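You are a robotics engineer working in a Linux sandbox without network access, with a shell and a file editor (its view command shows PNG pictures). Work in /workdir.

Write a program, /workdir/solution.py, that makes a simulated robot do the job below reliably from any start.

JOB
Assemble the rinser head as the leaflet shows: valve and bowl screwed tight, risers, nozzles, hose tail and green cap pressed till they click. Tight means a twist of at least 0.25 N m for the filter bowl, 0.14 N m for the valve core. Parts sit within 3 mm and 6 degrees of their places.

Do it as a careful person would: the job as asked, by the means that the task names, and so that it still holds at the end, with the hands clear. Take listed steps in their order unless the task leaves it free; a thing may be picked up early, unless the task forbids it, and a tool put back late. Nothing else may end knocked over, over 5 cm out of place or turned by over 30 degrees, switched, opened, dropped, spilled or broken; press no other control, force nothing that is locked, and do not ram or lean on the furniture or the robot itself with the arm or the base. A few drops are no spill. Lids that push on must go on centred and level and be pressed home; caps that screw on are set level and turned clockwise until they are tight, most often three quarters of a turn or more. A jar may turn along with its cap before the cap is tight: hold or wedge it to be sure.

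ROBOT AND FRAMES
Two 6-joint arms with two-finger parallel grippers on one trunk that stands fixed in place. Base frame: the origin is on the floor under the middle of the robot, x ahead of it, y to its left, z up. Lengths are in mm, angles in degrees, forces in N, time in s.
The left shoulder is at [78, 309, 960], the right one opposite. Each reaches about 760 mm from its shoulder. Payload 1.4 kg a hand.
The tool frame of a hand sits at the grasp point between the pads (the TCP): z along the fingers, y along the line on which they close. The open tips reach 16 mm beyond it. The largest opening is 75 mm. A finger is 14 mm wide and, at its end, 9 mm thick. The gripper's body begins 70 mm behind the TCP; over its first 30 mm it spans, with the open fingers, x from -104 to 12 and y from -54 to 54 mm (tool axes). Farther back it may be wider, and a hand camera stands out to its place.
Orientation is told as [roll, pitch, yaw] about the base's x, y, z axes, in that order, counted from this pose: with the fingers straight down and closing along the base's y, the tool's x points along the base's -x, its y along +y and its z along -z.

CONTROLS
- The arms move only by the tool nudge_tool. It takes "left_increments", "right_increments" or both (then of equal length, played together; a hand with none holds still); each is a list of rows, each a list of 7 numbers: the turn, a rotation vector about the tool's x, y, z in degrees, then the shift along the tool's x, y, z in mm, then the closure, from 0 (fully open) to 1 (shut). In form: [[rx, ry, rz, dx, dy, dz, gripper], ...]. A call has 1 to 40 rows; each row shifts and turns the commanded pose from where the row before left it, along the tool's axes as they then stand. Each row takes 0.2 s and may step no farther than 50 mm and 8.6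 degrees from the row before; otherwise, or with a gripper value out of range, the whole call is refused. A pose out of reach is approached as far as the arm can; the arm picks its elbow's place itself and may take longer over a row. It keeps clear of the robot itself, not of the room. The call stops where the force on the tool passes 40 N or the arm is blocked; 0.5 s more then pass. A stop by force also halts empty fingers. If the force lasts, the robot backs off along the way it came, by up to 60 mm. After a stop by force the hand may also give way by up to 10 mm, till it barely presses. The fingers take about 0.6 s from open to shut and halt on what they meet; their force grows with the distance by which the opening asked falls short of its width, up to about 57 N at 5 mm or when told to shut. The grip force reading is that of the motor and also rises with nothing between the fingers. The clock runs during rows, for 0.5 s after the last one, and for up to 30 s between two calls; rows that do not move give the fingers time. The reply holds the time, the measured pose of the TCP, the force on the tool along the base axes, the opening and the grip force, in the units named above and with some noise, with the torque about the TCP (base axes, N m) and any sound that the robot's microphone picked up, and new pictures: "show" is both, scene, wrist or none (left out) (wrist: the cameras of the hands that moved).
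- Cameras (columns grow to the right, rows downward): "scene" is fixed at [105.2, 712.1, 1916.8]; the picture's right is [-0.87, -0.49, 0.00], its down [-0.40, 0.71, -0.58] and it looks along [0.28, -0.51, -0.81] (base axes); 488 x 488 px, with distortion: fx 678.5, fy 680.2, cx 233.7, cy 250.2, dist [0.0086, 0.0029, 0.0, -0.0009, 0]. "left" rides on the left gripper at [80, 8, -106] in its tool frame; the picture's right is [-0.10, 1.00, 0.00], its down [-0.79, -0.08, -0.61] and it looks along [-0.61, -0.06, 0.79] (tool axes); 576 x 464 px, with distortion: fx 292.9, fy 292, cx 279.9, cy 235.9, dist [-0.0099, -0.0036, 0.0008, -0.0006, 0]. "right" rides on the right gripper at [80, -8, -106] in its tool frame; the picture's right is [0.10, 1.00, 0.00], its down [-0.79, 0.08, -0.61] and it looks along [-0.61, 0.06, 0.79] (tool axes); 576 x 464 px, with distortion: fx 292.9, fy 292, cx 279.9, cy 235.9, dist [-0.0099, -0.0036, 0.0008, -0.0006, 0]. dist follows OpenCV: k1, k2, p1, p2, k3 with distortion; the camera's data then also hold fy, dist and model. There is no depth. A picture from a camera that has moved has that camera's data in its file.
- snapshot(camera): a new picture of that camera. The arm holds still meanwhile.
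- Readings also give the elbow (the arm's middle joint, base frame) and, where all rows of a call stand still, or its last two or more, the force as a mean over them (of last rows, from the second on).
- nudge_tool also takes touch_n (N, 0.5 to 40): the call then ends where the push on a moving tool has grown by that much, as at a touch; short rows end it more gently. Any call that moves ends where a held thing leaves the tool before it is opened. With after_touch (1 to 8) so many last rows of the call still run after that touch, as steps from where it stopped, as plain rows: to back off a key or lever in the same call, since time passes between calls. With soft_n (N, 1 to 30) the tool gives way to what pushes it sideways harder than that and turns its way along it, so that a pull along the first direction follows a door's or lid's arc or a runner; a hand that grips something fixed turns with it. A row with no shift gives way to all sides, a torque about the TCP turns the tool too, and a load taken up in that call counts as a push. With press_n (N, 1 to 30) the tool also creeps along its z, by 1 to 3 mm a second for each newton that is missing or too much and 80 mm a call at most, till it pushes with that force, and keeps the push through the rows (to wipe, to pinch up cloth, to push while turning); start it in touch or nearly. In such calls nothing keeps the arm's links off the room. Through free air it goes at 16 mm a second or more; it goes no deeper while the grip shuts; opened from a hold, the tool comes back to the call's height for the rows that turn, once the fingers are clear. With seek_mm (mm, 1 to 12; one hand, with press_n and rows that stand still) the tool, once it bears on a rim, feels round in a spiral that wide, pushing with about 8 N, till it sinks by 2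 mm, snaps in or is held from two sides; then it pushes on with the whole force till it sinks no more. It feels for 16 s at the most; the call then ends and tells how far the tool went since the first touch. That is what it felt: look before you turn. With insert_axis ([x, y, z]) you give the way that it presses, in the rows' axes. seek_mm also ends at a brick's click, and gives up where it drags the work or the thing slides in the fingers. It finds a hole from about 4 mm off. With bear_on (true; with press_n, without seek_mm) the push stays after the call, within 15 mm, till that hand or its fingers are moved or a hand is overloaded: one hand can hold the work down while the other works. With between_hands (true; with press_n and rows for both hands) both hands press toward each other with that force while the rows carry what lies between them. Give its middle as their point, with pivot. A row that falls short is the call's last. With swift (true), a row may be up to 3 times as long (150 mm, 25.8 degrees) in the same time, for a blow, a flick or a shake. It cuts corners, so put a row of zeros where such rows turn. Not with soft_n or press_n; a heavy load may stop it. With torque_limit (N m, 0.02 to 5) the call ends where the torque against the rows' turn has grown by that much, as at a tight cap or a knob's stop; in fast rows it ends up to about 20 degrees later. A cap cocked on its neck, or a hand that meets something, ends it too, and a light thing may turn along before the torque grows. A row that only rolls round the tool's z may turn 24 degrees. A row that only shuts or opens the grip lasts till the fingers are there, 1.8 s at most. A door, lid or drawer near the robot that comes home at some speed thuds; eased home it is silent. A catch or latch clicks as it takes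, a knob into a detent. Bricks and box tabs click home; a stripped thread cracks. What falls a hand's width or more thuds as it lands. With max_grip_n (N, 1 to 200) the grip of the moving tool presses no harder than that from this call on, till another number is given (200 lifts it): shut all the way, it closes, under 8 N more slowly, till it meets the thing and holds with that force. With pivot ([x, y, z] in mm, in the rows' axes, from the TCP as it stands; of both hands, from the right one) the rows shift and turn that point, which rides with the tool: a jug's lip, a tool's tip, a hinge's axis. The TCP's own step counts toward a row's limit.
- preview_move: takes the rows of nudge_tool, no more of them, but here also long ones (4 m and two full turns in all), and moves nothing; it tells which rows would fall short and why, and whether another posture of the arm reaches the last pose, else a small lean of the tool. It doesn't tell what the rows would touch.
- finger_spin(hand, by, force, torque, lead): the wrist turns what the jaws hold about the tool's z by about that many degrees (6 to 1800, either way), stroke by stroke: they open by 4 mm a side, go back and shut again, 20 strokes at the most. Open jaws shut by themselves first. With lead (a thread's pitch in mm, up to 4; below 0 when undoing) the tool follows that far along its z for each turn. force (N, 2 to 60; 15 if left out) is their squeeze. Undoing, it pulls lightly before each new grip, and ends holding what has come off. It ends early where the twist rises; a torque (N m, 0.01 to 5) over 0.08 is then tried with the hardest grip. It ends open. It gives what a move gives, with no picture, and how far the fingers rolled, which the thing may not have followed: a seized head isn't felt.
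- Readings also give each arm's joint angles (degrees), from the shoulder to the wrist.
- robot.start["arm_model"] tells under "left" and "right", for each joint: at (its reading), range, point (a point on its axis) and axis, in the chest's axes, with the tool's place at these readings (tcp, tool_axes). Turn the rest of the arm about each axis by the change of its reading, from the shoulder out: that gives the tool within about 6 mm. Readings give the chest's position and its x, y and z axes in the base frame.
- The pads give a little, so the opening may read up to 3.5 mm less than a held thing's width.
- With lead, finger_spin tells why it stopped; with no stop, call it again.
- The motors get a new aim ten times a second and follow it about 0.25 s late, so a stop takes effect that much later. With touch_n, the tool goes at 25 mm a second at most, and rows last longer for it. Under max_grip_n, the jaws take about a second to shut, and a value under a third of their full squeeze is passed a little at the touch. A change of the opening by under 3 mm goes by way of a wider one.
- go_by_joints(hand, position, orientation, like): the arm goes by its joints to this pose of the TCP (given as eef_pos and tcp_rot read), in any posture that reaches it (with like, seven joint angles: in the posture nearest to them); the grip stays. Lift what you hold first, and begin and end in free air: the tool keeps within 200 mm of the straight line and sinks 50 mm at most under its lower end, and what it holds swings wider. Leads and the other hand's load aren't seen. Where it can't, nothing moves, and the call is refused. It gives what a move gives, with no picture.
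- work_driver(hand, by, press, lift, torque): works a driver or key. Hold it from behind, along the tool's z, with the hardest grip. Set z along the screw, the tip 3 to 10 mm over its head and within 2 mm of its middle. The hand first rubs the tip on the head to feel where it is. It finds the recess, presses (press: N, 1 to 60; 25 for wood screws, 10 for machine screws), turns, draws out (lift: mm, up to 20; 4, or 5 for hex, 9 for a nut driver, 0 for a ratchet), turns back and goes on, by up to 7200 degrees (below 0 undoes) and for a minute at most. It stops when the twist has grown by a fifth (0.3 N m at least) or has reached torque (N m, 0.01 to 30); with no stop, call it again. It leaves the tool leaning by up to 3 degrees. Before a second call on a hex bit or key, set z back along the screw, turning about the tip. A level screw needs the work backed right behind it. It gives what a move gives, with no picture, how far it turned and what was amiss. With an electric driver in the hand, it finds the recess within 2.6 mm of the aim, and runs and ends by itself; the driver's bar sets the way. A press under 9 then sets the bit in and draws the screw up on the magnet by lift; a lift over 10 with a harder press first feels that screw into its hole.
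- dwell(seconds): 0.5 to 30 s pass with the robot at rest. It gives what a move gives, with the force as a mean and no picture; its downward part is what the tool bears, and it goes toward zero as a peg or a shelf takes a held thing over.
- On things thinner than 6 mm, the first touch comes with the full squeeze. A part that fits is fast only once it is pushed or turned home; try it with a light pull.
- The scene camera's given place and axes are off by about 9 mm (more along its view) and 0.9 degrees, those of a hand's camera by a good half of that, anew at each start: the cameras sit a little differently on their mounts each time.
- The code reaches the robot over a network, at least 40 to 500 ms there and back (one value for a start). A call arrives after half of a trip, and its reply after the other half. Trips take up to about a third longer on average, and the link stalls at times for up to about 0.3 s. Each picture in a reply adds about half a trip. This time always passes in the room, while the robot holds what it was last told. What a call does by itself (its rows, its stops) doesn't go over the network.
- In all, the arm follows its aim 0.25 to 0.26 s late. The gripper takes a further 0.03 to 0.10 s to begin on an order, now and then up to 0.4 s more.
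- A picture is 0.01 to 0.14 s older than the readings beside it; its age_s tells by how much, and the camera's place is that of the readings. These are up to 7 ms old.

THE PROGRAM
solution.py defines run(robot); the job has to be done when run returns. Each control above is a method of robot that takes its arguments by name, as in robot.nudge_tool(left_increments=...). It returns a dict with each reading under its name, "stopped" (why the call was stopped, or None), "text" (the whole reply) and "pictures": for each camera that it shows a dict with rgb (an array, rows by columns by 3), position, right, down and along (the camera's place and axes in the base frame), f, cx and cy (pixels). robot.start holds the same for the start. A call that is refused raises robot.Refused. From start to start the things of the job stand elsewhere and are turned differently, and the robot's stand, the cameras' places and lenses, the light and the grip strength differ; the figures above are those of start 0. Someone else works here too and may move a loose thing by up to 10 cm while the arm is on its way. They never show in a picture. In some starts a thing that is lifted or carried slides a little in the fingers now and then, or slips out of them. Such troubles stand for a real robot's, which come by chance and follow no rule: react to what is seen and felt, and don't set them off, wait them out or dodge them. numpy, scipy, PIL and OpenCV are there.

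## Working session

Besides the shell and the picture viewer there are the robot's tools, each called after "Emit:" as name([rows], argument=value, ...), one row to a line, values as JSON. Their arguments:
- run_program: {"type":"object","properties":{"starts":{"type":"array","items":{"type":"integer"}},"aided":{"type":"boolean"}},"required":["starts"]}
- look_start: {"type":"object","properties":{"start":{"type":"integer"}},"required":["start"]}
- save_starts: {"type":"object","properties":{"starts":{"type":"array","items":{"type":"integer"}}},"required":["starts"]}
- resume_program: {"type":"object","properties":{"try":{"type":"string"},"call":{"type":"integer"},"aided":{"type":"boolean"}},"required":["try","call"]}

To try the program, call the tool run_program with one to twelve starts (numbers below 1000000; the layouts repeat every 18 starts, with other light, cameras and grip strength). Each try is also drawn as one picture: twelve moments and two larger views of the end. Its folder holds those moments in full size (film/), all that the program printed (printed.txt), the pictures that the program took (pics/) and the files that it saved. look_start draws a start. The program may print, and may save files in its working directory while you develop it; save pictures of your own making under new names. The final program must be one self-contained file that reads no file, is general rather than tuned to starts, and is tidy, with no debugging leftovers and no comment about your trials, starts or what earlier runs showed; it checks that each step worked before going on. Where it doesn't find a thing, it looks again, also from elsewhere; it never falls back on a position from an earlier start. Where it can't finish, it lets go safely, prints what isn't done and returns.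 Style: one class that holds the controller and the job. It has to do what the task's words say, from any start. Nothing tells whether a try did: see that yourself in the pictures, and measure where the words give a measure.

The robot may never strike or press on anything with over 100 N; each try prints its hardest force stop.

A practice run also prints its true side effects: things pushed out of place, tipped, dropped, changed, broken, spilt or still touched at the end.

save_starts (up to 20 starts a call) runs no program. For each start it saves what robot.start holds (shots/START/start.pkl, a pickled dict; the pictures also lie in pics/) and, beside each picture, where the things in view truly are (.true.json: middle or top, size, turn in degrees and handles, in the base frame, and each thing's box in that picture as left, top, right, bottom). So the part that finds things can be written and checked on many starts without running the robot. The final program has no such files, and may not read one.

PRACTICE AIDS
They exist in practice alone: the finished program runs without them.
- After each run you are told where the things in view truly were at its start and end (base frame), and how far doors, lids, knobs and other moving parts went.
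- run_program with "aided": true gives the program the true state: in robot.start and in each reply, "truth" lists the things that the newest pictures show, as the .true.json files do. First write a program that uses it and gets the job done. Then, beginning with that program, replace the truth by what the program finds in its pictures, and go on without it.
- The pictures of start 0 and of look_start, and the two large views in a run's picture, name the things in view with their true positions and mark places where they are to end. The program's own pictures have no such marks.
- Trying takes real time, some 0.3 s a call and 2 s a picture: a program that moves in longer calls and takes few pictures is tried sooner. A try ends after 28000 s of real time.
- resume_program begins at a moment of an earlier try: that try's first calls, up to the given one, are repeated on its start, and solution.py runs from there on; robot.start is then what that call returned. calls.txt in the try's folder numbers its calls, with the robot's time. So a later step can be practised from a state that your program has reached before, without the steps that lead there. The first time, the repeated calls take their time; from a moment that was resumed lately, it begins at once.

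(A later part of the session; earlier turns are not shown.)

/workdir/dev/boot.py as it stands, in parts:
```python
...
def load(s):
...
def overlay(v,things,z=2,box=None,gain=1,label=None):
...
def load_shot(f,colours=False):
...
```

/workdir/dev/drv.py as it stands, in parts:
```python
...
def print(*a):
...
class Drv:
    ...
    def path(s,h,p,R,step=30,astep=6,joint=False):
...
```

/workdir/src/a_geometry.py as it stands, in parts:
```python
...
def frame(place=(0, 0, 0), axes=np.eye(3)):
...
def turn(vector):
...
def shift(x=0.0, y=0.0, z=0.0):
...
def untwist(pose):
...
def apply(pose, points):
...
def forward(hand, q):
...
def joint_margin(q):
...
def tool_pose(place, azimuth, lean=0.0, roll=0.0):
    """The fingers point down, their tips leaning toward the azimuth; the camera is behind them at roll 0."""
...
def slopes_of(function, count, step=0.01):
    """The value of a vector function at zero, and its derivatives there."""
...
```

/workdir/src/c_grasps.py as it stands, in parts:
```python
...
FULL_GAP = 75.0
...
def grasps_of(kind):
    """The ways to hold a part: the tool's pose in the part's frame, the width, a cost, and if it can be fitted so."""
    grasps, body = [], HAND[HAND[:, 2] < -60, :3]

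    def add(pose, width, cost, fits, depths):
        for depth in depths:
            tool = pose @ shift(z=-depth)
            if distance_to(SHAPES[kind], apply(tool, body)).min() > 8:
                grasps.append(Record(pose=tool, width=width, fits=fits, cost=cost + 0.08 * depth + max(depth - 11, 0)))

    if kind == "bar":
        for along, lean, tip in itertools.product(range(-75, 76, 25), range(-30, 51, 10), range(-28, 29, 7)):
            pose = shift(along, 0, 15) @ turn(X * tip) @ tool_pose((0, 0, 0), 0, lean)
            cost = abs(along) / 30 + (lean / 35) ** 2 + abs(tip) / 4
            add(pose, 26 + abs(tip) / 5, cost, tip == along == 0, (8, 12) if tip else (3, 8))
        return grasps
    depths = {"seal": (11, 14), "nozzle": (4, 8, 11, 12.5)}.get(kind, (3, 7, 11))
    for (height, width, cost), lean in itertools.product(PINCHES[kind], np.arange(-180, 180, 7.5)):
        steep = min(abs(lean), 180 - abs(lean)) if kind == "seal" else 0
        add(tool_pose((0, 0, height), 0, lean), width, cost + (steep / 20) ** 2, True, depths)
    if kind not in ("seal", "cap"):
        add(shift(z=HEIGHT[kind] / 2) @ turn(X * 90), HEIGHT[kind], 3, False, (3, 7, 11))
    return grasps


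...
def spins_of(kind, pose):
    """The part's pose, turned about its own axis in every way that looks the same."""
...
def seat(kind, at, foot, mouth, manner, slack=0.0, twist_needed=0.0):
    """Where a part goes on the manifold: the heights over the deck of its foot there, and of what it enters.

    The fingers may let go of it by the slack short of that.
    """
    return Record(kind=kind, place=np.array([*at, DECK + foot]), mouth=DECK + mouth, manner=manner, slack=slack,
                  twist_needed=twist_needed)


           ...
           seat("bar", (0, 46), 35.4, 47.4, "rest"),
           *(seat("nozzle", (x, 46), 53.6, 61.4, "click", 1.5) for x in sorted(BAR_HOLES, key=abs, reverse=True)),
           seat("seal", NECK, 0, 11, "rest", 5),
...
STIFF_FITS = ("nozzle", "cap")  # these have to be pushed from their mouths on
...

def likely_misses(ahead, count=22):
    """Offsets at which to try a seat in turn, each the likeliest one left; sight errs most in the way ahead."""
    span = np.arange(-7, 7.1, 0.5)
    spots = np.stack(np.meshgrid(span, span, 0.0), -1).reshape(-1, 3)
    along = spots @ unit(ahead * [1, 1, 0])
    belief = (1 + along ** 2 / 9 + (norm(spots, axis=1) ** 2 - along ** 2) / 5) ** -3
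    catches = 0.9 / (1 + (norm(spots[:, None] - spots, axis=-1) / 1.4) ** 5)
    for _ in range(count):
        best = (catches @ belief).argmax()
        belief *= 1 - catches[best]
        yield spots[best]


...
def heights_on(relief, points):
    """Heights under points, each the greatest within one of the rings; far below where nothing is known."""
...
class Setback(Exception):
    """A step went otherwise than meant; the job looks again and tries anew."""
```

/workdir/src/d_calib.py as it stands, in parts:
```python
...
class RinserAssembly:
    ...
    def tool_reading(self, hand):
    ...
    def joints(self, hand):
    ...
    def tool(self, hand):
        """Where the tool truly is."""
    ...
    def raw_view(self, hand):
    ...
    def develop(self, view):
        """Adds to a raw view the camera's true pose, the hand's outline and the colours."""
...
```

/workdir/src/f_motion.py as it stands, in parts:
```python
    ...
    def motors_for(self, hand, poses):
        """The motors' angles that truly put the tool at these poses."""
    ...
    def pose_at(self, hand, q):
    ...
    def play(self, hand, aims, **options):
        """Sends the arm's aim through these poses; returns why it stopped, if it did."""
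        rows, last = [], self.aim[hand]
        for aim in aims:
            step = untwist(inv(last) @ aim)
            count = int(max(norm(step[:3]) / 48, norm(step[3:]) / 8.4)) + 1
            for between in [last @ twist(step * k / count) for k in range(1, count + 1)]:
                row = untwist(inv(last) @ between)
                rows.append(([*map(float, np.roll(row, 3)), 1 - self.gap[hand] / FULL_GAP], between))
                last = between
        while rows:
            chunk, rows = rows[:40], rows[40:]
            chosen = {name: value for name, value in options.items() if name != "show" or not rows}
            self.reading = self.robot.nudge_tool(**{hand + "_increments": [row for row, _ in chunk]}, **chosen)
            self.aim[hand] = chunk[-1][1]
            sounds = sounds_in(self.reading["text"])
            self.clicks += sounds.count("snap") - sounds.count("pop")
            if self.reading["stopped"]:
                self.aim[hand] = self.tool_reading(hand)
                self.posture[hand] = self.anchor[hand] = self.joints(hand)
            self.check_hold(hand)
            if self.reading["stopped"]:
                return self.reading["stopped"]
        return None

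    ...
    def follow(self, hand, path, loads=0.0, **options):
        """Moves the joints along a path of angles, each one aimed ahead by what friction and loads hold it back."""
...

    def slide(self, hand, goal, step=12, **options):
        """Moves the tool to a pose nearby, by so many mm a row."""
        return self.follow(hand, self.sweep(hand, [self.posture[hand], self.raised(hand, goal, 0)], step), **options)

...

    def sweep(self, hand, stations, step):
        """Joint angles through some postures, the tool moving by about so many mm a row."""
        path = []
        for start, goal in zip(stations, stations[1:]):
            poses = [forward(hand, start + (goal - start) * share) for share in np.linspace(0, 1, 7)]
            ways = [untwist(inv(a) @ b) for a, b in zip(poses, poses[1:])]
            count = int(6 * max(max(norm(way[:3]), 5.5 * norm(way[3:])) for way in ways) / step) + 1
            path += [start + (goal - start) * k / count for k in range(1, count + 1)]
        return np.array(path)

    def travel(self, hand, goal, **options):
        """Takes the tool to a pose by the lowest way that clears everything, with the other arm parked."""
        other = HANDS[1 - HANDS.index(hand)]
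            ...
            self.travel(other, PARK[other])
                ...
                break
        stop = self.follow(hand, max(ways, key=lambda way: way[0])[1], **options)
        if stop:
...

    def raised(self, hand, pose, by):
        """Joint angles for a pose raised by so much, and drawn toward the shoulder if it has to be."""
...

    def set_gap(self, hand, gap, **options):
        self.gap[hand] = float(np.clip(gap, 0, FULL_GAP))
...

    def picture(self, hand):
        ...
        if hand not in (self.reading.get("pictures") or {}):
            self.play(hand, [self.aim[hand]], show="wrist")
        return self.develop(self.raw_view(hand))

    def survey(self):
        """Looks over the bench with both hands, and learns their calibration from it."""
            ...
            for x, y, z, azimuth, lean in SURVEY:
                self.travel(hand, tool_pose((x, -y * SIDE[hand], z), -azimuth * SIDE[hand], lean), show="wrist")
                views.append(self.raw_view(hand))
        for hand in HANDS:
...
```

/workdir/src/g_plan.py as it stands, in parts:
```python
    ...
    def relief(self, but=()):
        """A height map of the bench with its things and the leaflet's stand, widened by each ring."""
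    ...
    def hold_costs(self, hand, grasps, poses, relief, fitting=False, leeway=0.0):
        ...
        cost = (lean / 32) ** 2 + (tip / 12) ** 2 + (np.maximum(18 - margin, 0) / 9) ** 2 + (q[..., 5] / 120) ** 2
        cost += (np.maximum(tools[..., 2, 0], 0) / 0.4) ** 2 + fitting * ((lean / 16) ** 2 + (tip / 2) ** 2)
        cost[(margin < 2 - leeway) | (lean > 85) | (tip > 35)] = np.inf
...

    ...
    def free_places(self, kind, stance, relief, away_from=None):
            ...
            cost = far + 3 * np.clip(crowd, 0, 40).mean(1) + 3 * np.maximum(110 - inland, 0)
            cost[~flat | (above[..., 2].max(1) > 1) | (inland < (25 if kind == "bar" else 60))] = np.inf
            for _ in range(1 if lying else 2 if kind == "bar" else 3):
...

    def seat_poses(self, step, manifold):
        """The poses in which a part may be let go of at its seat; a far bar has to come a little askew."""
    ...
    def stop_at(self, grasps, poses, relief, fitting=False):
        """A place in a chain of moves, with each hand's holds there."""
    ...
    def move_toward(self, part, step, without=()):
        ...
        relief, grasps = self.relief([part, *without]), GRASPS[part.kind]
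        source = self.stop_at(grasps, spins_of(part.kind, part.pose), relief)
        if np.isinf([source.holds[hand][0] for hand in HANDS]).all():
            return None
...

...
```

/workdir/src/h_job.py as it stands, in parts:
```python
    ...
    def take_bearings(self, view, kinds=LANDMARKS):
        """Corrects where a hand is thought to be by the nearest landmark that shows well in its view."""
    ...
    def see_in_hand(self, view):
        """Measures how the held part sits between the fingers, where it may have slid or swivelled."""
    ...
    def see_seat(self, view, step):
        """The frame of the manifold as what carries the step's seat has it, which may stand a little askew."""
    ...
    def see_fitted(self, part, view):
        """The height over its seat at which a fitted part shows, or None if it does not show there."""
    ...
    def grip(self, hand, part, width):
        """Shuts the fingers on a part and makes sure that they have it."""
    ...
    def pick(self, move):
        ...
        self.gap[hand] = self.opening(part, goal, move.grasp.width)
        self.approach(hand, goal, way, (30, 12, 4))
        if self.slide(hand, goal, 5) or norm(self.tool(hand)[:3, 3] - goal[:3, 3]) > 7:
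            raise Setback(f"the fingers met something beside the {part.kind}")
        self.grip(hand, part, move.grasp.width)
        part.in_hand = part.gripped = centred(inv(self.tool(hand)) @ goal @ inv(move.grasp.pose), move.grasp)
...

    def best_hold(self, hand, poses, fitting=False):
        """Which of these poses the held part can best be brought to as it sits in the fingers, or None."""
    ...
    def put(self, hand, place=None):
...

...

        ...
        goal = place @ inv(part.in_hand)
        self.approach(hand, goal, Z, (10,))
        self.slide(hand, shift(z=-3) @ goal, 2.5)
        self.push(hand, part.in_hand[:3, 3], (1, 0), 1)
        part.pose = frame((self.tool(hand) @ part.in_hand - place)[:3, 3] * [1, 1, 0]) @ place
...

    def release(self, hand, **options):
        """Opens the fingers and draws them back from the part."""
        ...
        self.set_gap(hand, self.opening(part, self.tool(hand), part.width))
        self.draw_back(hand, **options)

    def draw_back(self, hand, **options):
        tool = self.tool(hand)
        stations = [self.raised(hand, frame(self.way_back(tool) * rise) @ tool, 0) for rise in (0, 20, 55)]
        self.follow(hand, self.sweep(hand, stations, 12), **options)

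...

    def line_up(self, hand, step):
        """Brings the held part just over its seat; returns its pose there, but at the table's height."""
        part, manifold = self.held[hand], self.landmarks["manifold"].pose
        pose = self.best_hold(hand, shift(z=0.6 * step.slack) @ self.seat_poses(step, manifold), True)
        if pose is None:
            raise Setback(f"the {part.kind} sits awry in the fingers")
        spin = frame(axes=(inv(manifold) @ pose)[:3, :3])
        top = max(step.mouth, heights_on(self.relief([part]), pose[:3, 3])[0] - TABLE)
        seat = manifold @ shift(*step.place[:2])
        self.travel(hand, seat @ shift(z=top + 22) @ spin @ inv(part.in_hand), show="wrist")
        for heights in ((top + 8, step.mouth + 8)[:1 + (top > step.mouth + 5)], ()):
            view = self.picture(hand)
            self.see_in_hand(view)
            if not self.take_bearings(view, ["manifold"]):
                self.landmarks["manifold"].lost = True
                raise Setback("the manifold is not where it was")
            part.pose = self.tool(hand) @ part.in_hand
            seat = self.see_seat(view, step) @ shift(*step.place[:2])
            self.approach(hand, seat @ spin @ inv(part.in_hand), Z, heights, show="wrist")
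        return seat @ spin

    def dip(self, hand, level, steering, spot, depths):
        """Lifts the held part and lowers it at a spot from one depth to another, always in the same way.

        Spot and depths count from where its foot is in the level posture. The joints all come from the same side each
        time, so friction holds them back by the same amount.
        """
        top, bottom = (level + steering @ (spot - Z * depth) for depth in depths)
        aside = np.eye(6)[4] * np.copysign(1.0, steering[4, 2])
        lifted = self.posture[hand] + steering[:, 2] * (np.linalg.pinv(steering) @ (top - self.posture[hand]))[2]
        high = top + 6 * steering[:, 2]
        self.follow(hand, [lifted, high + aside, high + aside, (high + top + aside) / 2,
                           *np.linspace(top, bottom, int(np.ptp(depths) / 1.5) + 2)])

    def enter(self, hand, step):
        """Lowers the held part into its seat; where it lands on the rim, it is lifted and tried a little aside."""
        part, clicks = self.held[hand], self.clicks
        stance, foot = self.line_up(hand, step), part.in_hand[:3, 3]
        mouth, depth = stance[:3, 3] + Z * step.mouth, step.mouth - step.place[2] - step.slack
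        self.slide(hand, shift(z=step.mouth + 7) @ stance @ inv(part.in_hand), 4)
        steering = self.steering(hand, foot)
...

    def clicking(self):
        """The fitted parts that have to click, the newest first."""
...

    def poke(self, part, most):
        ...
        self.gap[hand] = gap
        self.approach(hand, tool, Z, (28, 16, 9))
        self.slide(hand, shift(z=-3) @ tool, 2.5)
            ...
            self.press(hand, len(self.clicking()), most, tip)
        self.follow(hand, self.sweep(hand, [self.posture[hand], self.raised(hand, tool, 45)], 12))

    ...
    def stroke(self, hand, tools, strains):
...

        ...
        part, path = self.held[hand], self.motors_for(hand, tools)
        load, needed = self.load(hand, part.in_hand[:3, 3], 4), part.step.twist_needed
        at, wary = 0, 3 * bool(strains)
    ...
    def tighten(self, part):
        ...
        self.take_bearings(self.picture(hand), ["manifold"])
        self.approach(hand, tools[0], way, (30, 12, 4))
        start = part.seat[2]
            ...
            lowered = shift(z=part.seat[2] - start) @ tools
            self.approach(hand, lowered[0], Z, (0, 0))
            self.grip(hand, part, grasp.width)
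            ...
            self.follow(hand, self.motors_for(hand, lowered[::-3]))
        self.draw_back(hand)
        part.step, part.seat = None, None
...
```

View /workdir/v/a.png

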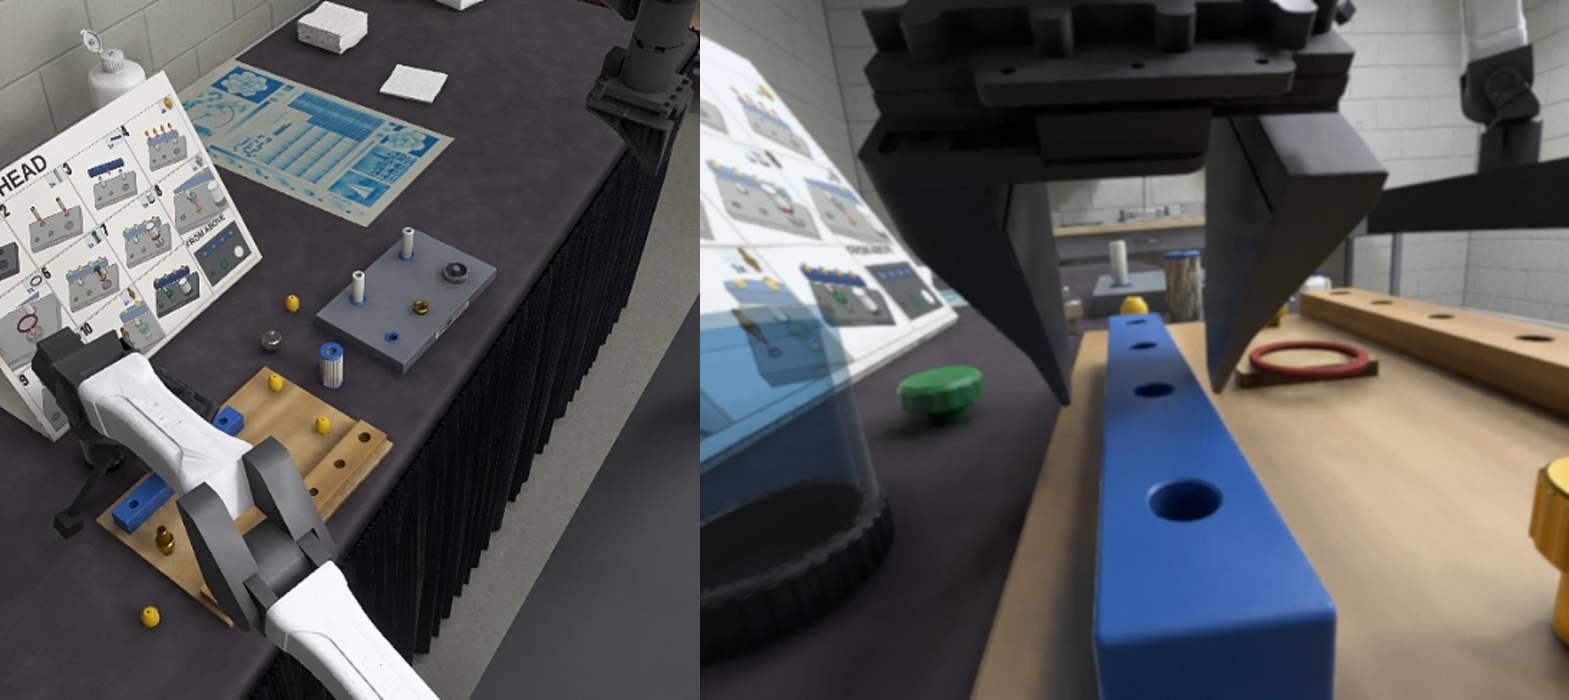

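```bash
cd /workdir; python - <<'E'
exec(open('/workdir/dev/boot.py').read())
for s in (0,4,8,16):
    F=sorted(glob.glob(f'/workdir/runs/017_start{s}/my/*.pkl'))
    for i,f in enumerate(F):
        if 'fitted_nozzle' in f:
            v,th=load_shot(F[i-1]); tool=v.eye@inv(v.mount); T=inv(th[0][1])@tool
            tips=apply(T,np.array([[4.7,0,14.5],[-4.4,0,14.4]]))
            print(s,os.path.basename(f)[:4],'tips x',tips[:,0].round(1),'z',tips[:,2].round(1),'r',norm(tips.mean(0)[:2]).round(1),'gap',v.gap)
F=[f for f in sorted(glob.glob('/workdir/runs/017_start16/my/*look_bar.pkl'))][2]; v,th=load_shot(F); a=overlay(v,th,1)
F=[f for f in sorted(glob.glob('/workdir/runs/017_start4/my/*fitted_nozzle.pkl'))]
ims=[a]+[overlay(load_shot(f)[0],[],464/150,(apply(load_shot(f)[1][0][1],Z*12),150),1.2) for f in F[:2]]
cv2.imwrite('v/a.png',np.hstack([i[:464] for i in ims])[...,::-1])
E
awk '/^MOVE nozzle.* final/{n++} n==1' runs/017_start4/log.txt | grep -vE "bearings|held|track|seat" | sed 's/ g=[0-9./]* / /; s/  */ /g' | cut -c1-150 | head -22; awk '/^MOVE nozzle.* final/{n++} n>=3' runs/017_start4/log.txt | grep -E "MOVE|track|SETB|GAP|GAVE" | sed 's/  */ /g'| cut -c1-110 | tail -8
```

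```text
0 0126 tips x [-4.2  4.9] z [9.4 9.6] r 0.4 gap 16.0
0 0150 tips x [ 1.5 10.6] z [13.3 13.6] r 6.0 gap 16.5
0 0203 tips x [-3.9  4.9] z [10.5 12.9] r 0.5 gap 16.1
0 0249 tips x [-5.1  4. ] z [8.3 8.7] r 0.5 gap 16.5
4 0132 tips x [-6.3  2.8] z [6.2 6.5] r 1.7 gap 16.4
4 0200 tips x [-7.   2.1] z [14.2 14.1] r 2.4 gap 15.9
4 0334 tips x [-5.6  3.5] z [9.5 9.8] r 1.1 gap 16.5
8 0180 tips x [-0.4  7.4] z [ 8.7 13.3] r 3.5 gap 16.6
16 0185 tips x [-4.8  4.3] z [9.3 9.4] r 0.3 gap 16.1
16 0216 tips x [-4.3  4.1] z [ 6.9 10.3] r 0.2 gap 16.4
16 0304 tips x [-4.4  4.7] z [11.9 12. ] r 0.4 gap 15.1
MOVE nozzle right final 0 > 0 cost 9 t 305.1
 press 14 [-1.6 0.6 -5.3] clicks 2 / 3
 ENTER nozzle tries 1 r[ 1.6 1.6 12. ] r[-0. 1.4 6.2] r[0.7 1. 5.9] r[0.4 1.4 6.7] [-0.8 0.7 -3.1] end [-1.6 0.6 -5.3]
 press 19 [-2.2 0.8 -5.4] clicks 2 / 3
 ## FITTED nozzle err [-1.5 1.2 -4.3] tilt 0.0/1 yaw -119.0 [-75.7 46.4 57.9] rise 4.6 clicks 2
POKE nozzle -75.0 19
[137] 368.1 slide<poke r6 F=[1.2, 0.2, 5.0] heard: pop, pop
[140] 373.1 push<press r4 F=[-1.1, 0.1, 16.5] heard: snap
 press 19 None clicks 1 / 3
POKE riser 60.0 19
[147] 385.8 slide<poke r6 F=[-1.8, -0.6, 4.2] heard: snap
 press 19 None clicks 2 / 3
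POKE riser -60.0 19
[157] 403.1 slide<poke r6 F=[1.3, -1.4, 5.6] heard: snap
 press 9 None clicks 3 / 3
CHECKPOINT step 3 call 161
MOVE nozzle left to [414. -28. 766.] -30 > -30 cost 17 t 408.9
 ## track nozzle err [ 1.4 -8.1 0.6] tilt 90.0/42 yaw 161.0 [-0.6 -1.9 0.8] same
MOVE nozzle right final -0 > 0 cost 8 t 787.5
 ## track nozzle err [-1.2 0.2 -0.9] tilt 90.0/90 yaw -40.0 [-0.4 -1.3 -4. ] OTHER
MOVE nozzle left to [414. 36. 766.] 38 > -53 cost 23 t 797.1
 ## track nozzle err [-1.9 0. -0.4] tilt 90.0/90 yaw -40.0 [-0.6 -0.2 0.5] same
MOVE nozzle right final 0 > 0 cost 8 t 837.6
 ## track nozzle err [-1.7 0.6 -0.8] tilt 0.0/0 yaw -178.0 [-0.5 -1.8 0.1] same
GAVE UP it takes too many moves
```

View /workdir/v/a.png

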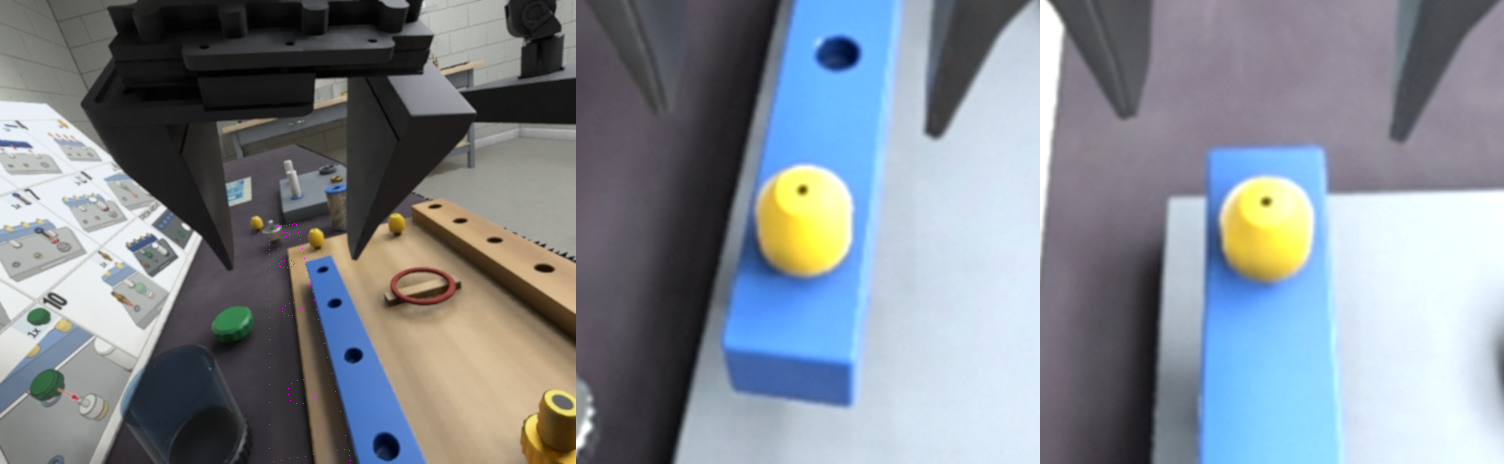

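```bash
cd /workdir; python - <<'E'
exec(open('/workdir/dev/boot.py').read())
import json
F=[f for f in sorted(glob.glob('/workdir/runs/017_start16/my/*look_bar.pkl'))]
for f in F[1:4]:
    v,th=load_shot(f); print(os.path.basename(f),v.q,v.eye[:3,3])
E
grep -n "^9[5-9]\|^10[0-3]" runs/017_start16/calls.txt | cut -c1-200 | head -9; awk '/CHECKPOINT step 4/{n++} n' runs/017_start4/log.txt | grep -E "MOVE|track|SETB|GAP|GAVE|LOOK|thud|FITTED" | sed 's/  */ /g; s/## //; s/yaw.*\]//'| cut -c1-90 | head -34
```

```text
0093_look_bar.pkl [ 14.35  70.65  29.96  67.29  50.99 -77.85] [591.94 227.1  862.46]
0097_look_bar.pkl [ 14.94  59.98  51.02  55.04  62.09 -78.95] [588.87 246.71 875.82]
0110_look_bar.pkl [ 15.27  58.75  50.86  53.68  62.35 -78.15] [591.66 241.72 888.52]
95:95 271.6 s nudge_tool
96:96 273.2 s nudge_tool
97:97 276.1 s nudge_tool
98:98 280.7 s nudge_tool
99:99 285.3 s nudge_tool
100:100 289.9 s nudge_tool
101:101 293.3 s nudge_tool
102:102 298.6 s nudge_tool
103:103 302.9 s nudge_tool
MOVE nozzle left to [414. -28. 766.] -8 > -8 cost 15 t 548.7
 track nozzle err [-0.5 -0. -0.7] tilt 0.0/0  same
MOVE nozzle right final 0 > 0 cost 8 t 582.6
 track nozzle err [-0.9 -0.3 3.3] tilt 122.0/64  OTHER
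MOVE nozzle left to [414. 68. 766.] -0 > 0 cost 15 t 592.8
 track nozzle err [-1. -0.1 -0.2] tilt 0.0/0  same
MOVE nozzle right final 0 > 0 cost 8 t 627.8
 track nozzle err [-0.2 -1.7 -0.9] tilt 101.7/41  OTHER
MOVE nozzle right to [466. 12. 758.] -40 > -8 cost 39 t 637.9
 track nozzle err [ 2.1 -4.2 3.6] tilt 122.0/64  OTHER
MOVE nozzle left to [466. 12. 758.] -40 > -8 cost 38 t 647.3
 track nozzle err [-0.2 -1.5 2. ] tilt 90.0/64  OTHER
MOVE nozzle left to [414. -36. 766.] -45 > 45 cost 24 t 661.3
 track nozzle err [-0.3 -3.7 1.9] tilt 90.0/64  same
MOVE nozzle left to [414. -36. 766.] 31 > -60 cost 29 t 692.0
 track nozzle err [-2.5 -2.1 -2. ] tilt 132.8/90  OTHER
MOVE nozzle right to [466. -12. 758.] -19 > -8 cost 38 t 699.8
 track nozzle err [ 0.2 -4.4 4.3] tilt 137.7/42  OTHER
MOVE nozzle left to [466. -12. 758.] -55 > -8 cost 39 t 712.6
 track nozzle err [ 1.9 -8.7 1. ] tilt 122.0/42  OTHER
MOVE nozzle right to [466. -12. 758.] -32 > 10 cost 40 t 726.8
 track nozzle err [-0.7 -2.2 1.8] tilt 122.0/42  OTHER
MOVE nozzle left to [466. -12. 758.] -40 > -8 cost 38 t 740.4
 track nozzle err [ 2.1 -6.2 -0.2] tilt 90.0/42  OTHER
MOVE nozzle left to [414. 36. 766.] -52 > 38 cost 23 t 754.2
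 track nozzle err [ 1.4 -8.1 0.6] tilt 90.0/42  same
MOVE nozzle right final -0 > 0 cost 8 t 787.5
 track nozzle err [-1.2 0.2 -0.9] tilt 90.0/90  OTHER
MOVE nozzle left to [414. 36. 766.] 38 > -53 cost 23 t 797.1
 track nozzle err [-1.9 0. -0.4] tilt 90.0/90  same
MOVE nozzle right final 0 > 0 cost 8 t 837.6
 track nozzle err [-1.7 0.6 -0.8] tilt 0.0/0  same
 FITTED nozzle err [-1.1 1.3 -1.3] tilt 0.0/1  rise 0.7 clicks 5
GAVE UP it takes too many moves
```

```bash
cd /workdir; grep -B3 -m1 "LOST" runs/017_start16/log.txt | cut -c1-150; python - <<'E'
exec(open('/workdir/dev/boot.py').read())
import json
v,th=load_shot('/workdir/runs/017_start16/my/0097_look_bar.pkl')
for f in sorted(glob.glob('/workdir/runs/017_start16/pics/*left.json')):
    d=json.load(open(f))
    if 'position' in d and norm(np.array(d['position'])-v.eye[:3,3])<25: print(os.path.basename(f),d['position'],d['along'],d.get('age_s'))
print(v.eye[:3,2],v.eye[:3,3])
v,th=load_shot('/workdir/runs/017_start16/my/0110_look_bar.pkl');print(v.eye[:3,2],v.eye[:3,3])
E
grep -n "def floor_under" -A12 src/*.py | cut -d- -f3- | cut -c1-140; sed -n 30,38p src/b_shapes.py
```

```text
SETBACK the left hand met something | pick approach learn
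MOVE bar left to [566. -12. 749.] -31 > -31 cost 29 t 273.2
  bearings False [0. 0. 0.]
  ## track bar err [-2.6  0.3 -0.1] tilt 0.0/0 yaw -93.0  [0. 0. 0.] LOST
126_left.json [592.1, 238.6, 880.6] [-0.0831, -0.9198, -0.3834] 0.039
142_left.json [596.7, 234.7, 891.4] [-0.0622, -0.9237, -0.3778] 0.023
149_left.json [593.3, 241.0, 858.3] [-0.0551, -0.9276, -0.3695] 0.04
[-0.08 -0.92 -0.39] [588.87 246.71 875.82]
[-0.06 -0.92 -0.38] [591.66 241.72 888.52]
src/e_find.py:12:    def floor_under(self, points):
        """Height of the table, the board or the manifold under each point."""
        floor = np.full(points.shape[:-1], TABLE)
        for thing in self.landmarks.values():
            local = apply(inv(thing.pose), points)
            for solid in (s for s in SHAPES[thing.kind] if s.radii is None):
                over = (np.abs(local - solid.middle)[..., :2] < solid.half[:2] - 1).all(-1)
                floor = np.where(over, np.maximum(floor, TABLE + solid.middle[2] + solid.half[2]), floor)
        return floor

    def rested(self, kind, poses):
        """The poses, raised or lowered till the part touches what is beneath it."""
        points = CORNERS[kind] @ np.swapaxes(poses[..., :3, :3], -1, -2) + poses[..., None, :3, 3]
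SHAPES = {
    "manifold": [block("grey", (239.3, 149.5, 20.6), (0, 0, DECK - 20.6)),
                 *(drum("blue", DECK, DECK + 1.8, 12.4, 8.2, port) for port in RISER_PORTS),
                 drum("blue", DECK, DECK + 1.8, 10.35, 6.1, HOSE_PORT),
                 drum("brass", DECK, DECK + 6.3, 11.25, 7.4, VALVE_BOSS),
                 drum("grey", DECK, DECK + 11, 18.35, 15.7, NECK), drum("grey", DECK, DECK + 14.4, 5.45, 0, NECK)],
    "board": [block("wood", (299.5, 209.6, 9), (0, 0, 0)), block("wood", (290, 39.8, 16.6), (0, -78, 9)),
              block("wood", (9.5, 56, 7.5), (0, 0, 9)),
              *(drum("brown", 25.6, 25.6, r, 0, (50 * k - 125, -78)) for k, r in enumerate([5.7] * 4 + [6.6, 7.6]))],
```

```bash
cd /workdir; cat dev/ed.py; cp -r src /tmp/src_017; python - <<'E'
import sys; sys.path.insert(0,'dev')
import re
def between(f,a,b,new):
    s=open(f).read(); i=s.index(a); j=s.index(b,i); open(f,'w').write(s[:i]+new+s[j:])
def sub(f,a,b,n=1):
    s=open(f).read(); assert a in s,(f,a); open(f,'w').write(s.replace(a,b) if n==0 else s.replace(a,b,n))
F='src/f_motion.py'
sub(F,'''            chosen = {name: value for name, value in options.items() if name != "show" or not rows}
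            self.reading = self.robot.nudge_tool(**{hand + "_increments": [row for row, _ in chunk]}, **chosen)''',
'''            self.reading = self.robot.nudge_tool(**{hand + "_increments": [row for row, _ in chunk]}, **options)''')
between(F,'    def slide(self','    def sweep(self','''    def steering(self, hand, point, q):
        """Joint angles per mm that shift a point of the tool by elbow and wrist, which stick least."""
        slopes = slopes_of(lambda change: apply(forward(hand, q + change), point), 6)[1] * [0, 0, 1, 1, 1, 0]
        return slopes.T @ inv(slopes @ slopes.T + 0.1 * np.eye(3))

    def steered(self, hand, goal, point, offset):
        """Joint angles that put a point of the tool off its place in a pose, if possible with the shoulder as there."""
        q, target = self.raised(hand, goal, 0), apply(goal, point) + offset
        start = q = np.where(np.abs(q - self.posture[hand]) < [0.4, 0.7, 0, 0, 0, 0], self.posture[hand], q)
        for _ in range(4):
            q = q + self.steering(hand, point, q) @ (target - apply(self.pose_at(hand, q), point))
        if joint_margin(q) > 0.5 and np.abs(q - start).max() < 3 + 0.35 * norm(offset):
            return q
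        return self.raised(hand, frame(offset) @ goal, 0)

    def learn(self, hand, point, meant, share=0.8):
        """Makes up from now on for a share of what a point of the tool has missed its place by.

        The shoulder is left where it has stuck, and leant downward into its friction so that it stays there.
        """
        miss = meant - apply(self.tool(hand), point)
        if norm(miss) > 25 or norm(miss) > 10 and norm(self.reading[hand + "_ft_force"]) > 8:
            raise Setback(f"the {hand} hand met something")
        bias = np.clip(self.bias[hand] + share * self.steering(hand, point, self.posture[hand]) @ miss, -3.5, 3.5)
        bias[:2] = (self.joints(hand) + USUAL_BIAS - self.posture[hand])[:2]
        self.bias[hand], self.sense[hand][:2] = bias, (0, 0.5)
        self.anchor[hand] = np.r_[(self.posture[hand] + bias)[:2], self.anchor[hand][2:]]
        return miss

    def approach(self, hand, goal, way, heights, point=None):
        """Comes toward a pose along a way through free air, in steps that each make up for the last one's miss."""
        if point is None:
            point = self.held[hand].in_hand[:3, 3] if self.held[hand] else np.zeros(3)
        for height in heights:
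            q = self.steered(hand, goal, point, way * height)
            if self.follow(hand, self.sweep(hand, [self.posture[hand], q], 7)):
                raise Setback(f"the {hand} hand met something")
            miss = self.learn(hand, point, apply(goal, point) + way * height)
        return norm(miss)

    def arrive(self, hand, goal, near):
        """Takes the tool the last bit to a pose, till it is that near or gets no nearer; returns how near it is."""
        misses = [np.inf]
        while misses[-1] > near and len(misses) < 5 and (len(misses) < 3 or misses[-1] < max(misses[-2] - 1, 4)):
            misses.append(self.approach(hand, goal, Z, (0,)))
        return misses[-1]

    def lower(self, hand, point, most):
        """Lowers a point of the tool in small steps, till it rests on something or has been sent that far."""
        levels, clicks = [apply(self.tool(hand), point)[2]], self.clicks
        for _ in range(int(most / 2)):
            stop = self.follow(hand, [self.posture[hand] - 2 * self.steering(hand, point, self.posture[hand])[:, 2]])
            levels.append(apply(self.tool(hand), point)[2])
            if stop or self.clicks != clicks or len(levels) > 2 and levels[-3] - levels[-1] < 1.8:
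                break

    def load(self, hand, point, force):
        """How far to aim the joints ahead to push with a force at a point of the tool."""
        q = self.joints(hand)
        return force @ slopes_of(lambda change: apply(forward(hand, q + change), point), 6)[1] / STIFFNESS

    def push(self, hand, point, forces, rows=3, slant=np.zeros(3)):
        """Takes the downward push at a point of the tool from one force to another, slanted by so much."""
        q = self.motors_for(hand, self.tool(hand))
        self.posture[hand], self.anchor[hand], self.bias[hand] = q, q + USUAL_BIAS, USUAL_BIAS
        self.sense[hand] = np.zeros(6)
        loads = np.outer(np.linspace(*forces, rows + 1)[1:], self.load(hand, point, slant - Z))
        return self.play(hand, [forward(hand, q + USUAL_BIAS + load) for load in loads])

''')
sub(F,'def travel(self, hand, goal, **options):','def travel(self, hand, goal):')
sub(F,'max(ways, key=lambda way: way[0])[1], **options)','max(ways, key=lambda way: way[0])[1])')
between(F,'    def set_gap','    def survey','''    def set_gap(self, hand, gap):
        self.gap[hand] = float(np.clip(gap, 0, FULL_GAP))
        self.play(hand, [self.aim[hand]] * 2)

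    def still_view(self, hand):
        """A view from a hand's camera, taken once the arm has come to rest."""
        for _ in range(3):
            before = self.tool_reading(hand)
            self.play(hand, [self.aim[hand]], show="wrist")
            if norm(untwist(inv(before) @ self.tool_reading(hand))) < 1.5:
                break
        return self.raw_view(hand)

    def picture(self, hand):
        return self.develop(self.still_view(hand))

''')
sub(F,', lean), show="wrist")\n                views.append(self.raw_view(hand))',', lean))\n                views.append(self.still_view(hand))')
H='src/h_job.py'
sub(H,', show="wrist")',')',0)
between(H,'        self.approach(hand, goal, way, (30, 12, 4))','        self.grip(hand, part, move','''        self.approach(hand, goal, way, (30, 22, 12, 5))
        if self.arrive(hand, goal, 1.6) > 6:
            raise Setback(f"the fingers met something beside the {part.kind}")
''')
between(H,'        self.approach(hand, goal, Z, (10,))','        self.push(hand, part.in_hand[:3, 3], (1, 0), 1)','''        self.approach(hand, goal, Z, (20, 12, 5))
        self.lower(hand, part.in_hand[:3, 3], 14)
''')
sub(H,'def release(self, hand, **options):','def release(self, hand):'); sub(H,'self.draw_back(hand, **options)','self.draw_back(hand)')
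sub(H,'def draw_back(self, hand, **options):','def draw_back(self, hand):'); sub(H,'stations, 12), **options)','stations, 12))')
between(H,'    def line_up','    def clicking','''    def line_up(self, hand, step):
        """Brings the held part just over its seat; returns the tool's pose with the part's foot at the mouth."""
        part, manifold = self.held[hand], self.landmarks["manifold"].pose
        pose = self.best_hold(hand, self.seat_poses(step, manifold), True)
        if pose is None:
            raise Setback(f"the {part.kind} sits awry in the fingers")
        mouth = shift(*step.place[:2], step.mouth) @ frame(axes=(inv(manifold) @ pose)[:3, :3])
        above = max(heights_on(self.relief([part]), pose[:3, 3])[0] - TABLE - step.mouth, 0)
        self.travel(hand, manifold @ shift(z=above + 24) @ mouth @ inv(part.in_hand))
        for last in (False, True):
            view = self.picture(hand)
            self.see_in_hand(view)
            if not self.take_bearings(view, ["manifold"]):
                self.landmarks["manifold"].lost = True
                raise Setback("the manifold is not where it was")
            part.pose = self.tool(hand) @ part.in_hand
            goal = self.see_seat(view, step) @ mouth @ inv(part.in_hand)
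            if not last:
                self.approach(hand, goal, Z, (above + 15, above + 9, 9)[:2 + (above > 3)])
        return goal

    def dip(self, hand, goal, heights):
        """Lifts the held part and lowers it from one height over a pose to another, always in the same way.

        The joints all come from the same side each time, so friction holds them back by the same amount.
        """
        foot = self.held[hand].in_hand[:3, 3]
        level = self.steered(hand, goal, foot, 0 * Z)
        steering = self.steering(hand, foot, level)
        top, bottom = (level + height * steering[:, 2] for height in heights)
        aside = np.eye(6)[4] * np.copysign(1.0, steering[4, 2])
        rise = heights[0] - (apply(self.pose_at(hand, self.posture[hand]), foot) - apply(goal, foot))[2]
        lifted, high = self.posture[hand] + max(rise, 0) * steering[:, 2], top + 6 * steering[:, 2]
        self.follow(hand, [lifted, high + aside, high + aside, (high + top + aside) / 2,
                           *np.linspace(top, bottom, int(np.ptp(heights) / 1.5) + 2)])

    def try_seat(self, hand, step, goal):
        """Lowers the held part at a pose, after rehearsing that in the air; returns whether it has gone in."""
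        foot, clicks = self.held[hand].in_hand[:3, 3], self.clicks
        mouth, depth = apply(goal, foot), step.mouth - step.place[2] - step.slack

        def sunk():
            return mouth[2] - apply(self.tool(hand), foot)[2]

        for height, share in ((7, 0.9), (5, 0.7), (5, 0.6), (5, 0.5), (5, 0.5)):
            self.dip(hand, goal, (height + 4, height))
            miss = self.learn(hand, foot, mouth + Z * height, share)
            if norm(miss * [1, 1, 0.4]) < 1 and height < 7:
                break
        self.dip(hand, goal, (5, 0))
        self.lower(hand, foot, depth + (0 if step.slack else 7))
        resting = sunk()
        if self.clicks > clicks or resting > max(0.7 * depth, 7 * (step.kind in STIFF_FITS)):
            return True
        self.press(hand, foot, mouth, step.brace, 17 if step.kind in STIFF_FITS else 8, clicks + 1)
        if self.clicks > clicks or sunk() > max(0.62 * depth, resting + 2):
            return True
        self.push(hand, foot, (3, 0), 1)
        self.follow(hand, [self.posture[hand] + rise * self.steering(hand, foot, self.posture[hand])[:, 2]
                           for rise in np.arange(3, max(sunk(), 0) + 13, 3)])
        return False

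    def enter(self, hand, step):
        """Lowers the held part into its seat; where it lands on the rim, it is lifted and tried a little aside."""
        for count, spot in enumerate(likely_misses(self.tool(hand)[:3, 0])):
            if count % (2 if step.kind in STIFF_FITS else 4) == 0:
                goal = self.line_up(hand, step)
            if self.try_seat(hand, step, frame(spot) @ goal):
                return frame(spot) @ goal
        raise Setback(f"the {step.kind} does not find its way in")

    def press(self, hand, point, line, brace, most, clicks):
        """Pushes down ever harder along the upright line through a place, till so many clicks have taken.

        It ends pushing lightly, since a pull undoes them.
        """
        force = 3

        def slant():
            aside = brace * self.landmarks["manifold"].pose[:3, 0]
            aside = aside + 0.5 * (line - apply(self.tool(hand), point)) * [1, 1, 0] / (force + 3)
            return aside * min(1, 0.45 / max(norm(aside), 0.01))

        while force < most - 1:
            stop, force = self.push(hand, point, (force, force + 2.5), 2, slant()), force + 2.5
            if stop or self.clicks >= clicks:
                break
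        self.push(hand, point, (min(force, 12), 4), 2, slant())

    def fit(self, hand, step):
        """Takes the held part to its seat, clicks it home if it is that sort, and looks whether it sits there."""
        part, foot = self.held[hand], self.held[hand].in_hand[:3, 3]
        line = apply(self.enter(hand, step), foot)
        part.step, part.seat, part.turned, part.tight = step, step.place.copy(), 0.0, False
        part.pose = self.landmarks["manifold"].pose @ frame(part.seat)
        if step.kind == "bar" or self.clicks < len(self.clicking()) and step.kind not in STIFF_FITS:
            self.press(hand, foot, line, step.brace, 15, len(self.clicking()))
        elif step.kind not in STIFF_FITS:
            self.push(hand, foot, (4, 3), 1)
        self.release(hand)
        view = self.picture(hand)
        self.take_bearings(view, ["manifold"])
        if self.see_fitted(part, view) is None and (step.manner != "click" or self.clicks < len(self.clicking())):
            part.step, part.seat, part.lost = None, None, True
            raise Setback(f"the {part.kind} did not stay in its seat")

''')
between(H,'        self.approach(hand, tool, Z, (28, 16, 9))','        self.follow(hand, self.sweep(hand, [self.posture[hand], self.raised(hand, tool, 45)]','''        self.approach(hand, tool, Z, (28, 20, 13, 9), tip)
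        self.lower(hand, tip, 20)
        if abs(apply(self.tool(hand), tip)[2] - top[2] - 2) < 7:
            self.press(hand, tip, top, part.step.brace, most, len(self.clicking()))
        self.push(hand, tip, (3, 0), 1)
''')
sub(H,'self.load(hand, part.in_hand[:3, 3], 4)','self.load(hand, part.in_hand[:3, 3], -4 * Z)')
sub(H,'self.approach(hand, tools[0], way, (30, 12, 4))','self.approach(hand, tools[0], way, (30, 20, 10, 4))')
sub(H,'self.approach(hand, lowered[0], Z, (0, 0))','self.arrive(hand, lowered[0], 2)')
G='src/c_grasps.py'
sub(G,'cost=cost + 0.08 * depth + max(depth - 11, 0)','cost=cost + 0.08 * depth + 3 * (depth > 13)')
between(G,'        for along, lean, tip in','        return grasps','''        for along, lean in itertools.product(range(-75, 76, 25), range(-30, 51, 10)):
            add(tool_pose((along, 0, 15), 0, lean), 26, abs(along) / 30 + (lean / 35) ** 2, along == 0, (3, 8, 12))
''')
sub(G,'''    The fingers may let go of it by the slack short of that.
    """
    return Record(kind=kind, place=np.array([*at, DECK + foot]), mouth=DECK + mouth, manner=manner, slack=slack,
                  twist_needed=twist_needed)''','''    The fingers may let go of it by the slack short of that. A push beyond the risers would lever the bar off them, so
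    it is braced: slanted toward the bar's middle.
    """
    brace = -0.2 * np.sign(at[0]) * (kind == "nozzle" and abs(at[0]) > abs(RISER_PORTS[0][0]))
    return Record(kind=kind, place=np.array([*at, DECK + foot]), mouth=DECK + mouth, manner=manner, slack=slack,
                  brace=brace, twist_needed=twist_needed)''')
sub(G,'61.4, "click", 1.5)','61.4, "click")'); sub(G,'count=22','count=12')
P='src/g_plan.py'
sub(P,'''        cost += (np.maximum(tools[..., 2, 0], 0) / 0.4) ** 2 + fitting * ((lean / 16) ** 2 + (tip / 2) ** 2)''',
'''        cost += (np.maximum(tools[..., 2, 0], 0) / 0.4) ** 2 + (np.maximum(40 - q[..., 3], 0) / 14) ** 2 * (1 + fitting)
        cost += fitting * ((lean / 14) ** 2 + (lean / 19) ** 4 + (tip / 2) ** 2)''')
sub(P,'''            cost[~flat |''','''            cost[(grid[:, 2] > TABLE + 15) & (kind != "bar")] = np.inf
            cost[~flat |''')
sub(P,'''        source = self.stop_at(grasps, spins_of(part.kind, part.pose), relief)
''','''        tips = range(-28, 29, 7) if part.kind == "bar" else (0,)  # the fingers roll a bar square to them as they shut
        rolled = [part.pose @ shift(z=15) @ turn(X * tip) @ shift(z=-15) for tip in tips]
        source = self.stop_at(grasps, np.concatenate([spins_of(part.kind, pose) for pose in rolled]), relief)
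''')
E
cat dev/plantest.py; grep -n "slide(" src/*.py
```

```text
import os; os.chdir('/workdir')
def sub(f,a,b):
    f=f if '/' in f else next('src/'+x for x in sorted(os.listdir('src')) if x.startswith(f))
    s=open(f).read(); assert s.count(a)==1,(f,s.count(a),a); open(f,'w').write(s.replace(a,b))
def between(f,a,b,new):
    f=f if '/' in f else next('src/'+x for x in sorted(os.listdir('src')) if x.startswith(f))
    s=open(f).read(); i=s.index(a); j=s.index(b,i+1) if b else len(s); open(f,'w').write(s[:i]+new+s[j:])
exec(open('/workdir/dev/boot.py').read())
def truth_pose(t):
    k=t['kind']
    if t['tilt']<1: return upright(t)
    R=turn(Z*t['yaw'])@turn(Y*t['tilt']); return frame(t['centre'])@R@shift(z=-HEIGHT[k]/2)
def seats(M): return [(t.kind,M@frame(t.place+Z*t.slack)) for t in LEAFLET]
def desc(T): return f"{np.degrees(np.arccos(-T[2,2]))*np.sign(T[2,0]):.0f}"+(f"/{np.degrees(np.arcsin(abs(T[2,1]))):.0f}" if abs(T[2,1])>.05 else '')
def one(s):
    J,V,T=pickle.load(open(f'/workdir/cache/{s}.pkl','rb')); t0=time.time(); out=''
    J.parts=[Record(kind=t['kind'],pose=truth_pose(t),seat=None) for t in T if t['kind'] in PARTS]
    for p in J.parts:
        if abs(p.pose[2,2]-1)>1e-4: p.pose=J.rested(p.kind,p.pose)
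    for st in LEAFLET:
        out+=f' {st.kind[:3]}:'
        for n in range(6):
            try: m=J.next_move(st)
            except Setback: out+='FAIL'; m=Record(part=[p for p in J.loose() if p.kind==st.kind][0]); break
            out+=(f'({m.part.kind})' if m.part.kind!=st.kind else '' if any(g is m.grasp for g in GRASPS[st.kind]) else '(any)')+f"{m.hand[0].upper()}{desc(m.pick)}>{desc(m.place@m.grasp.pose)}"+(f'[{m.cost:.0f}]' if n==0 else '')+('' if m.final else ','); m.part.pose=m.place
            if m.final: break
        m.part.pose=J.landmarks['manifold'].pose@frame(st.place); m.part.seat=st.place
    print(s,f'{time.time()-t0:.0f}s',out,flush=True)
if __name__=='__main__': pmap(one,[int(a) for a in sys.argv[1:]] or range(18))
```

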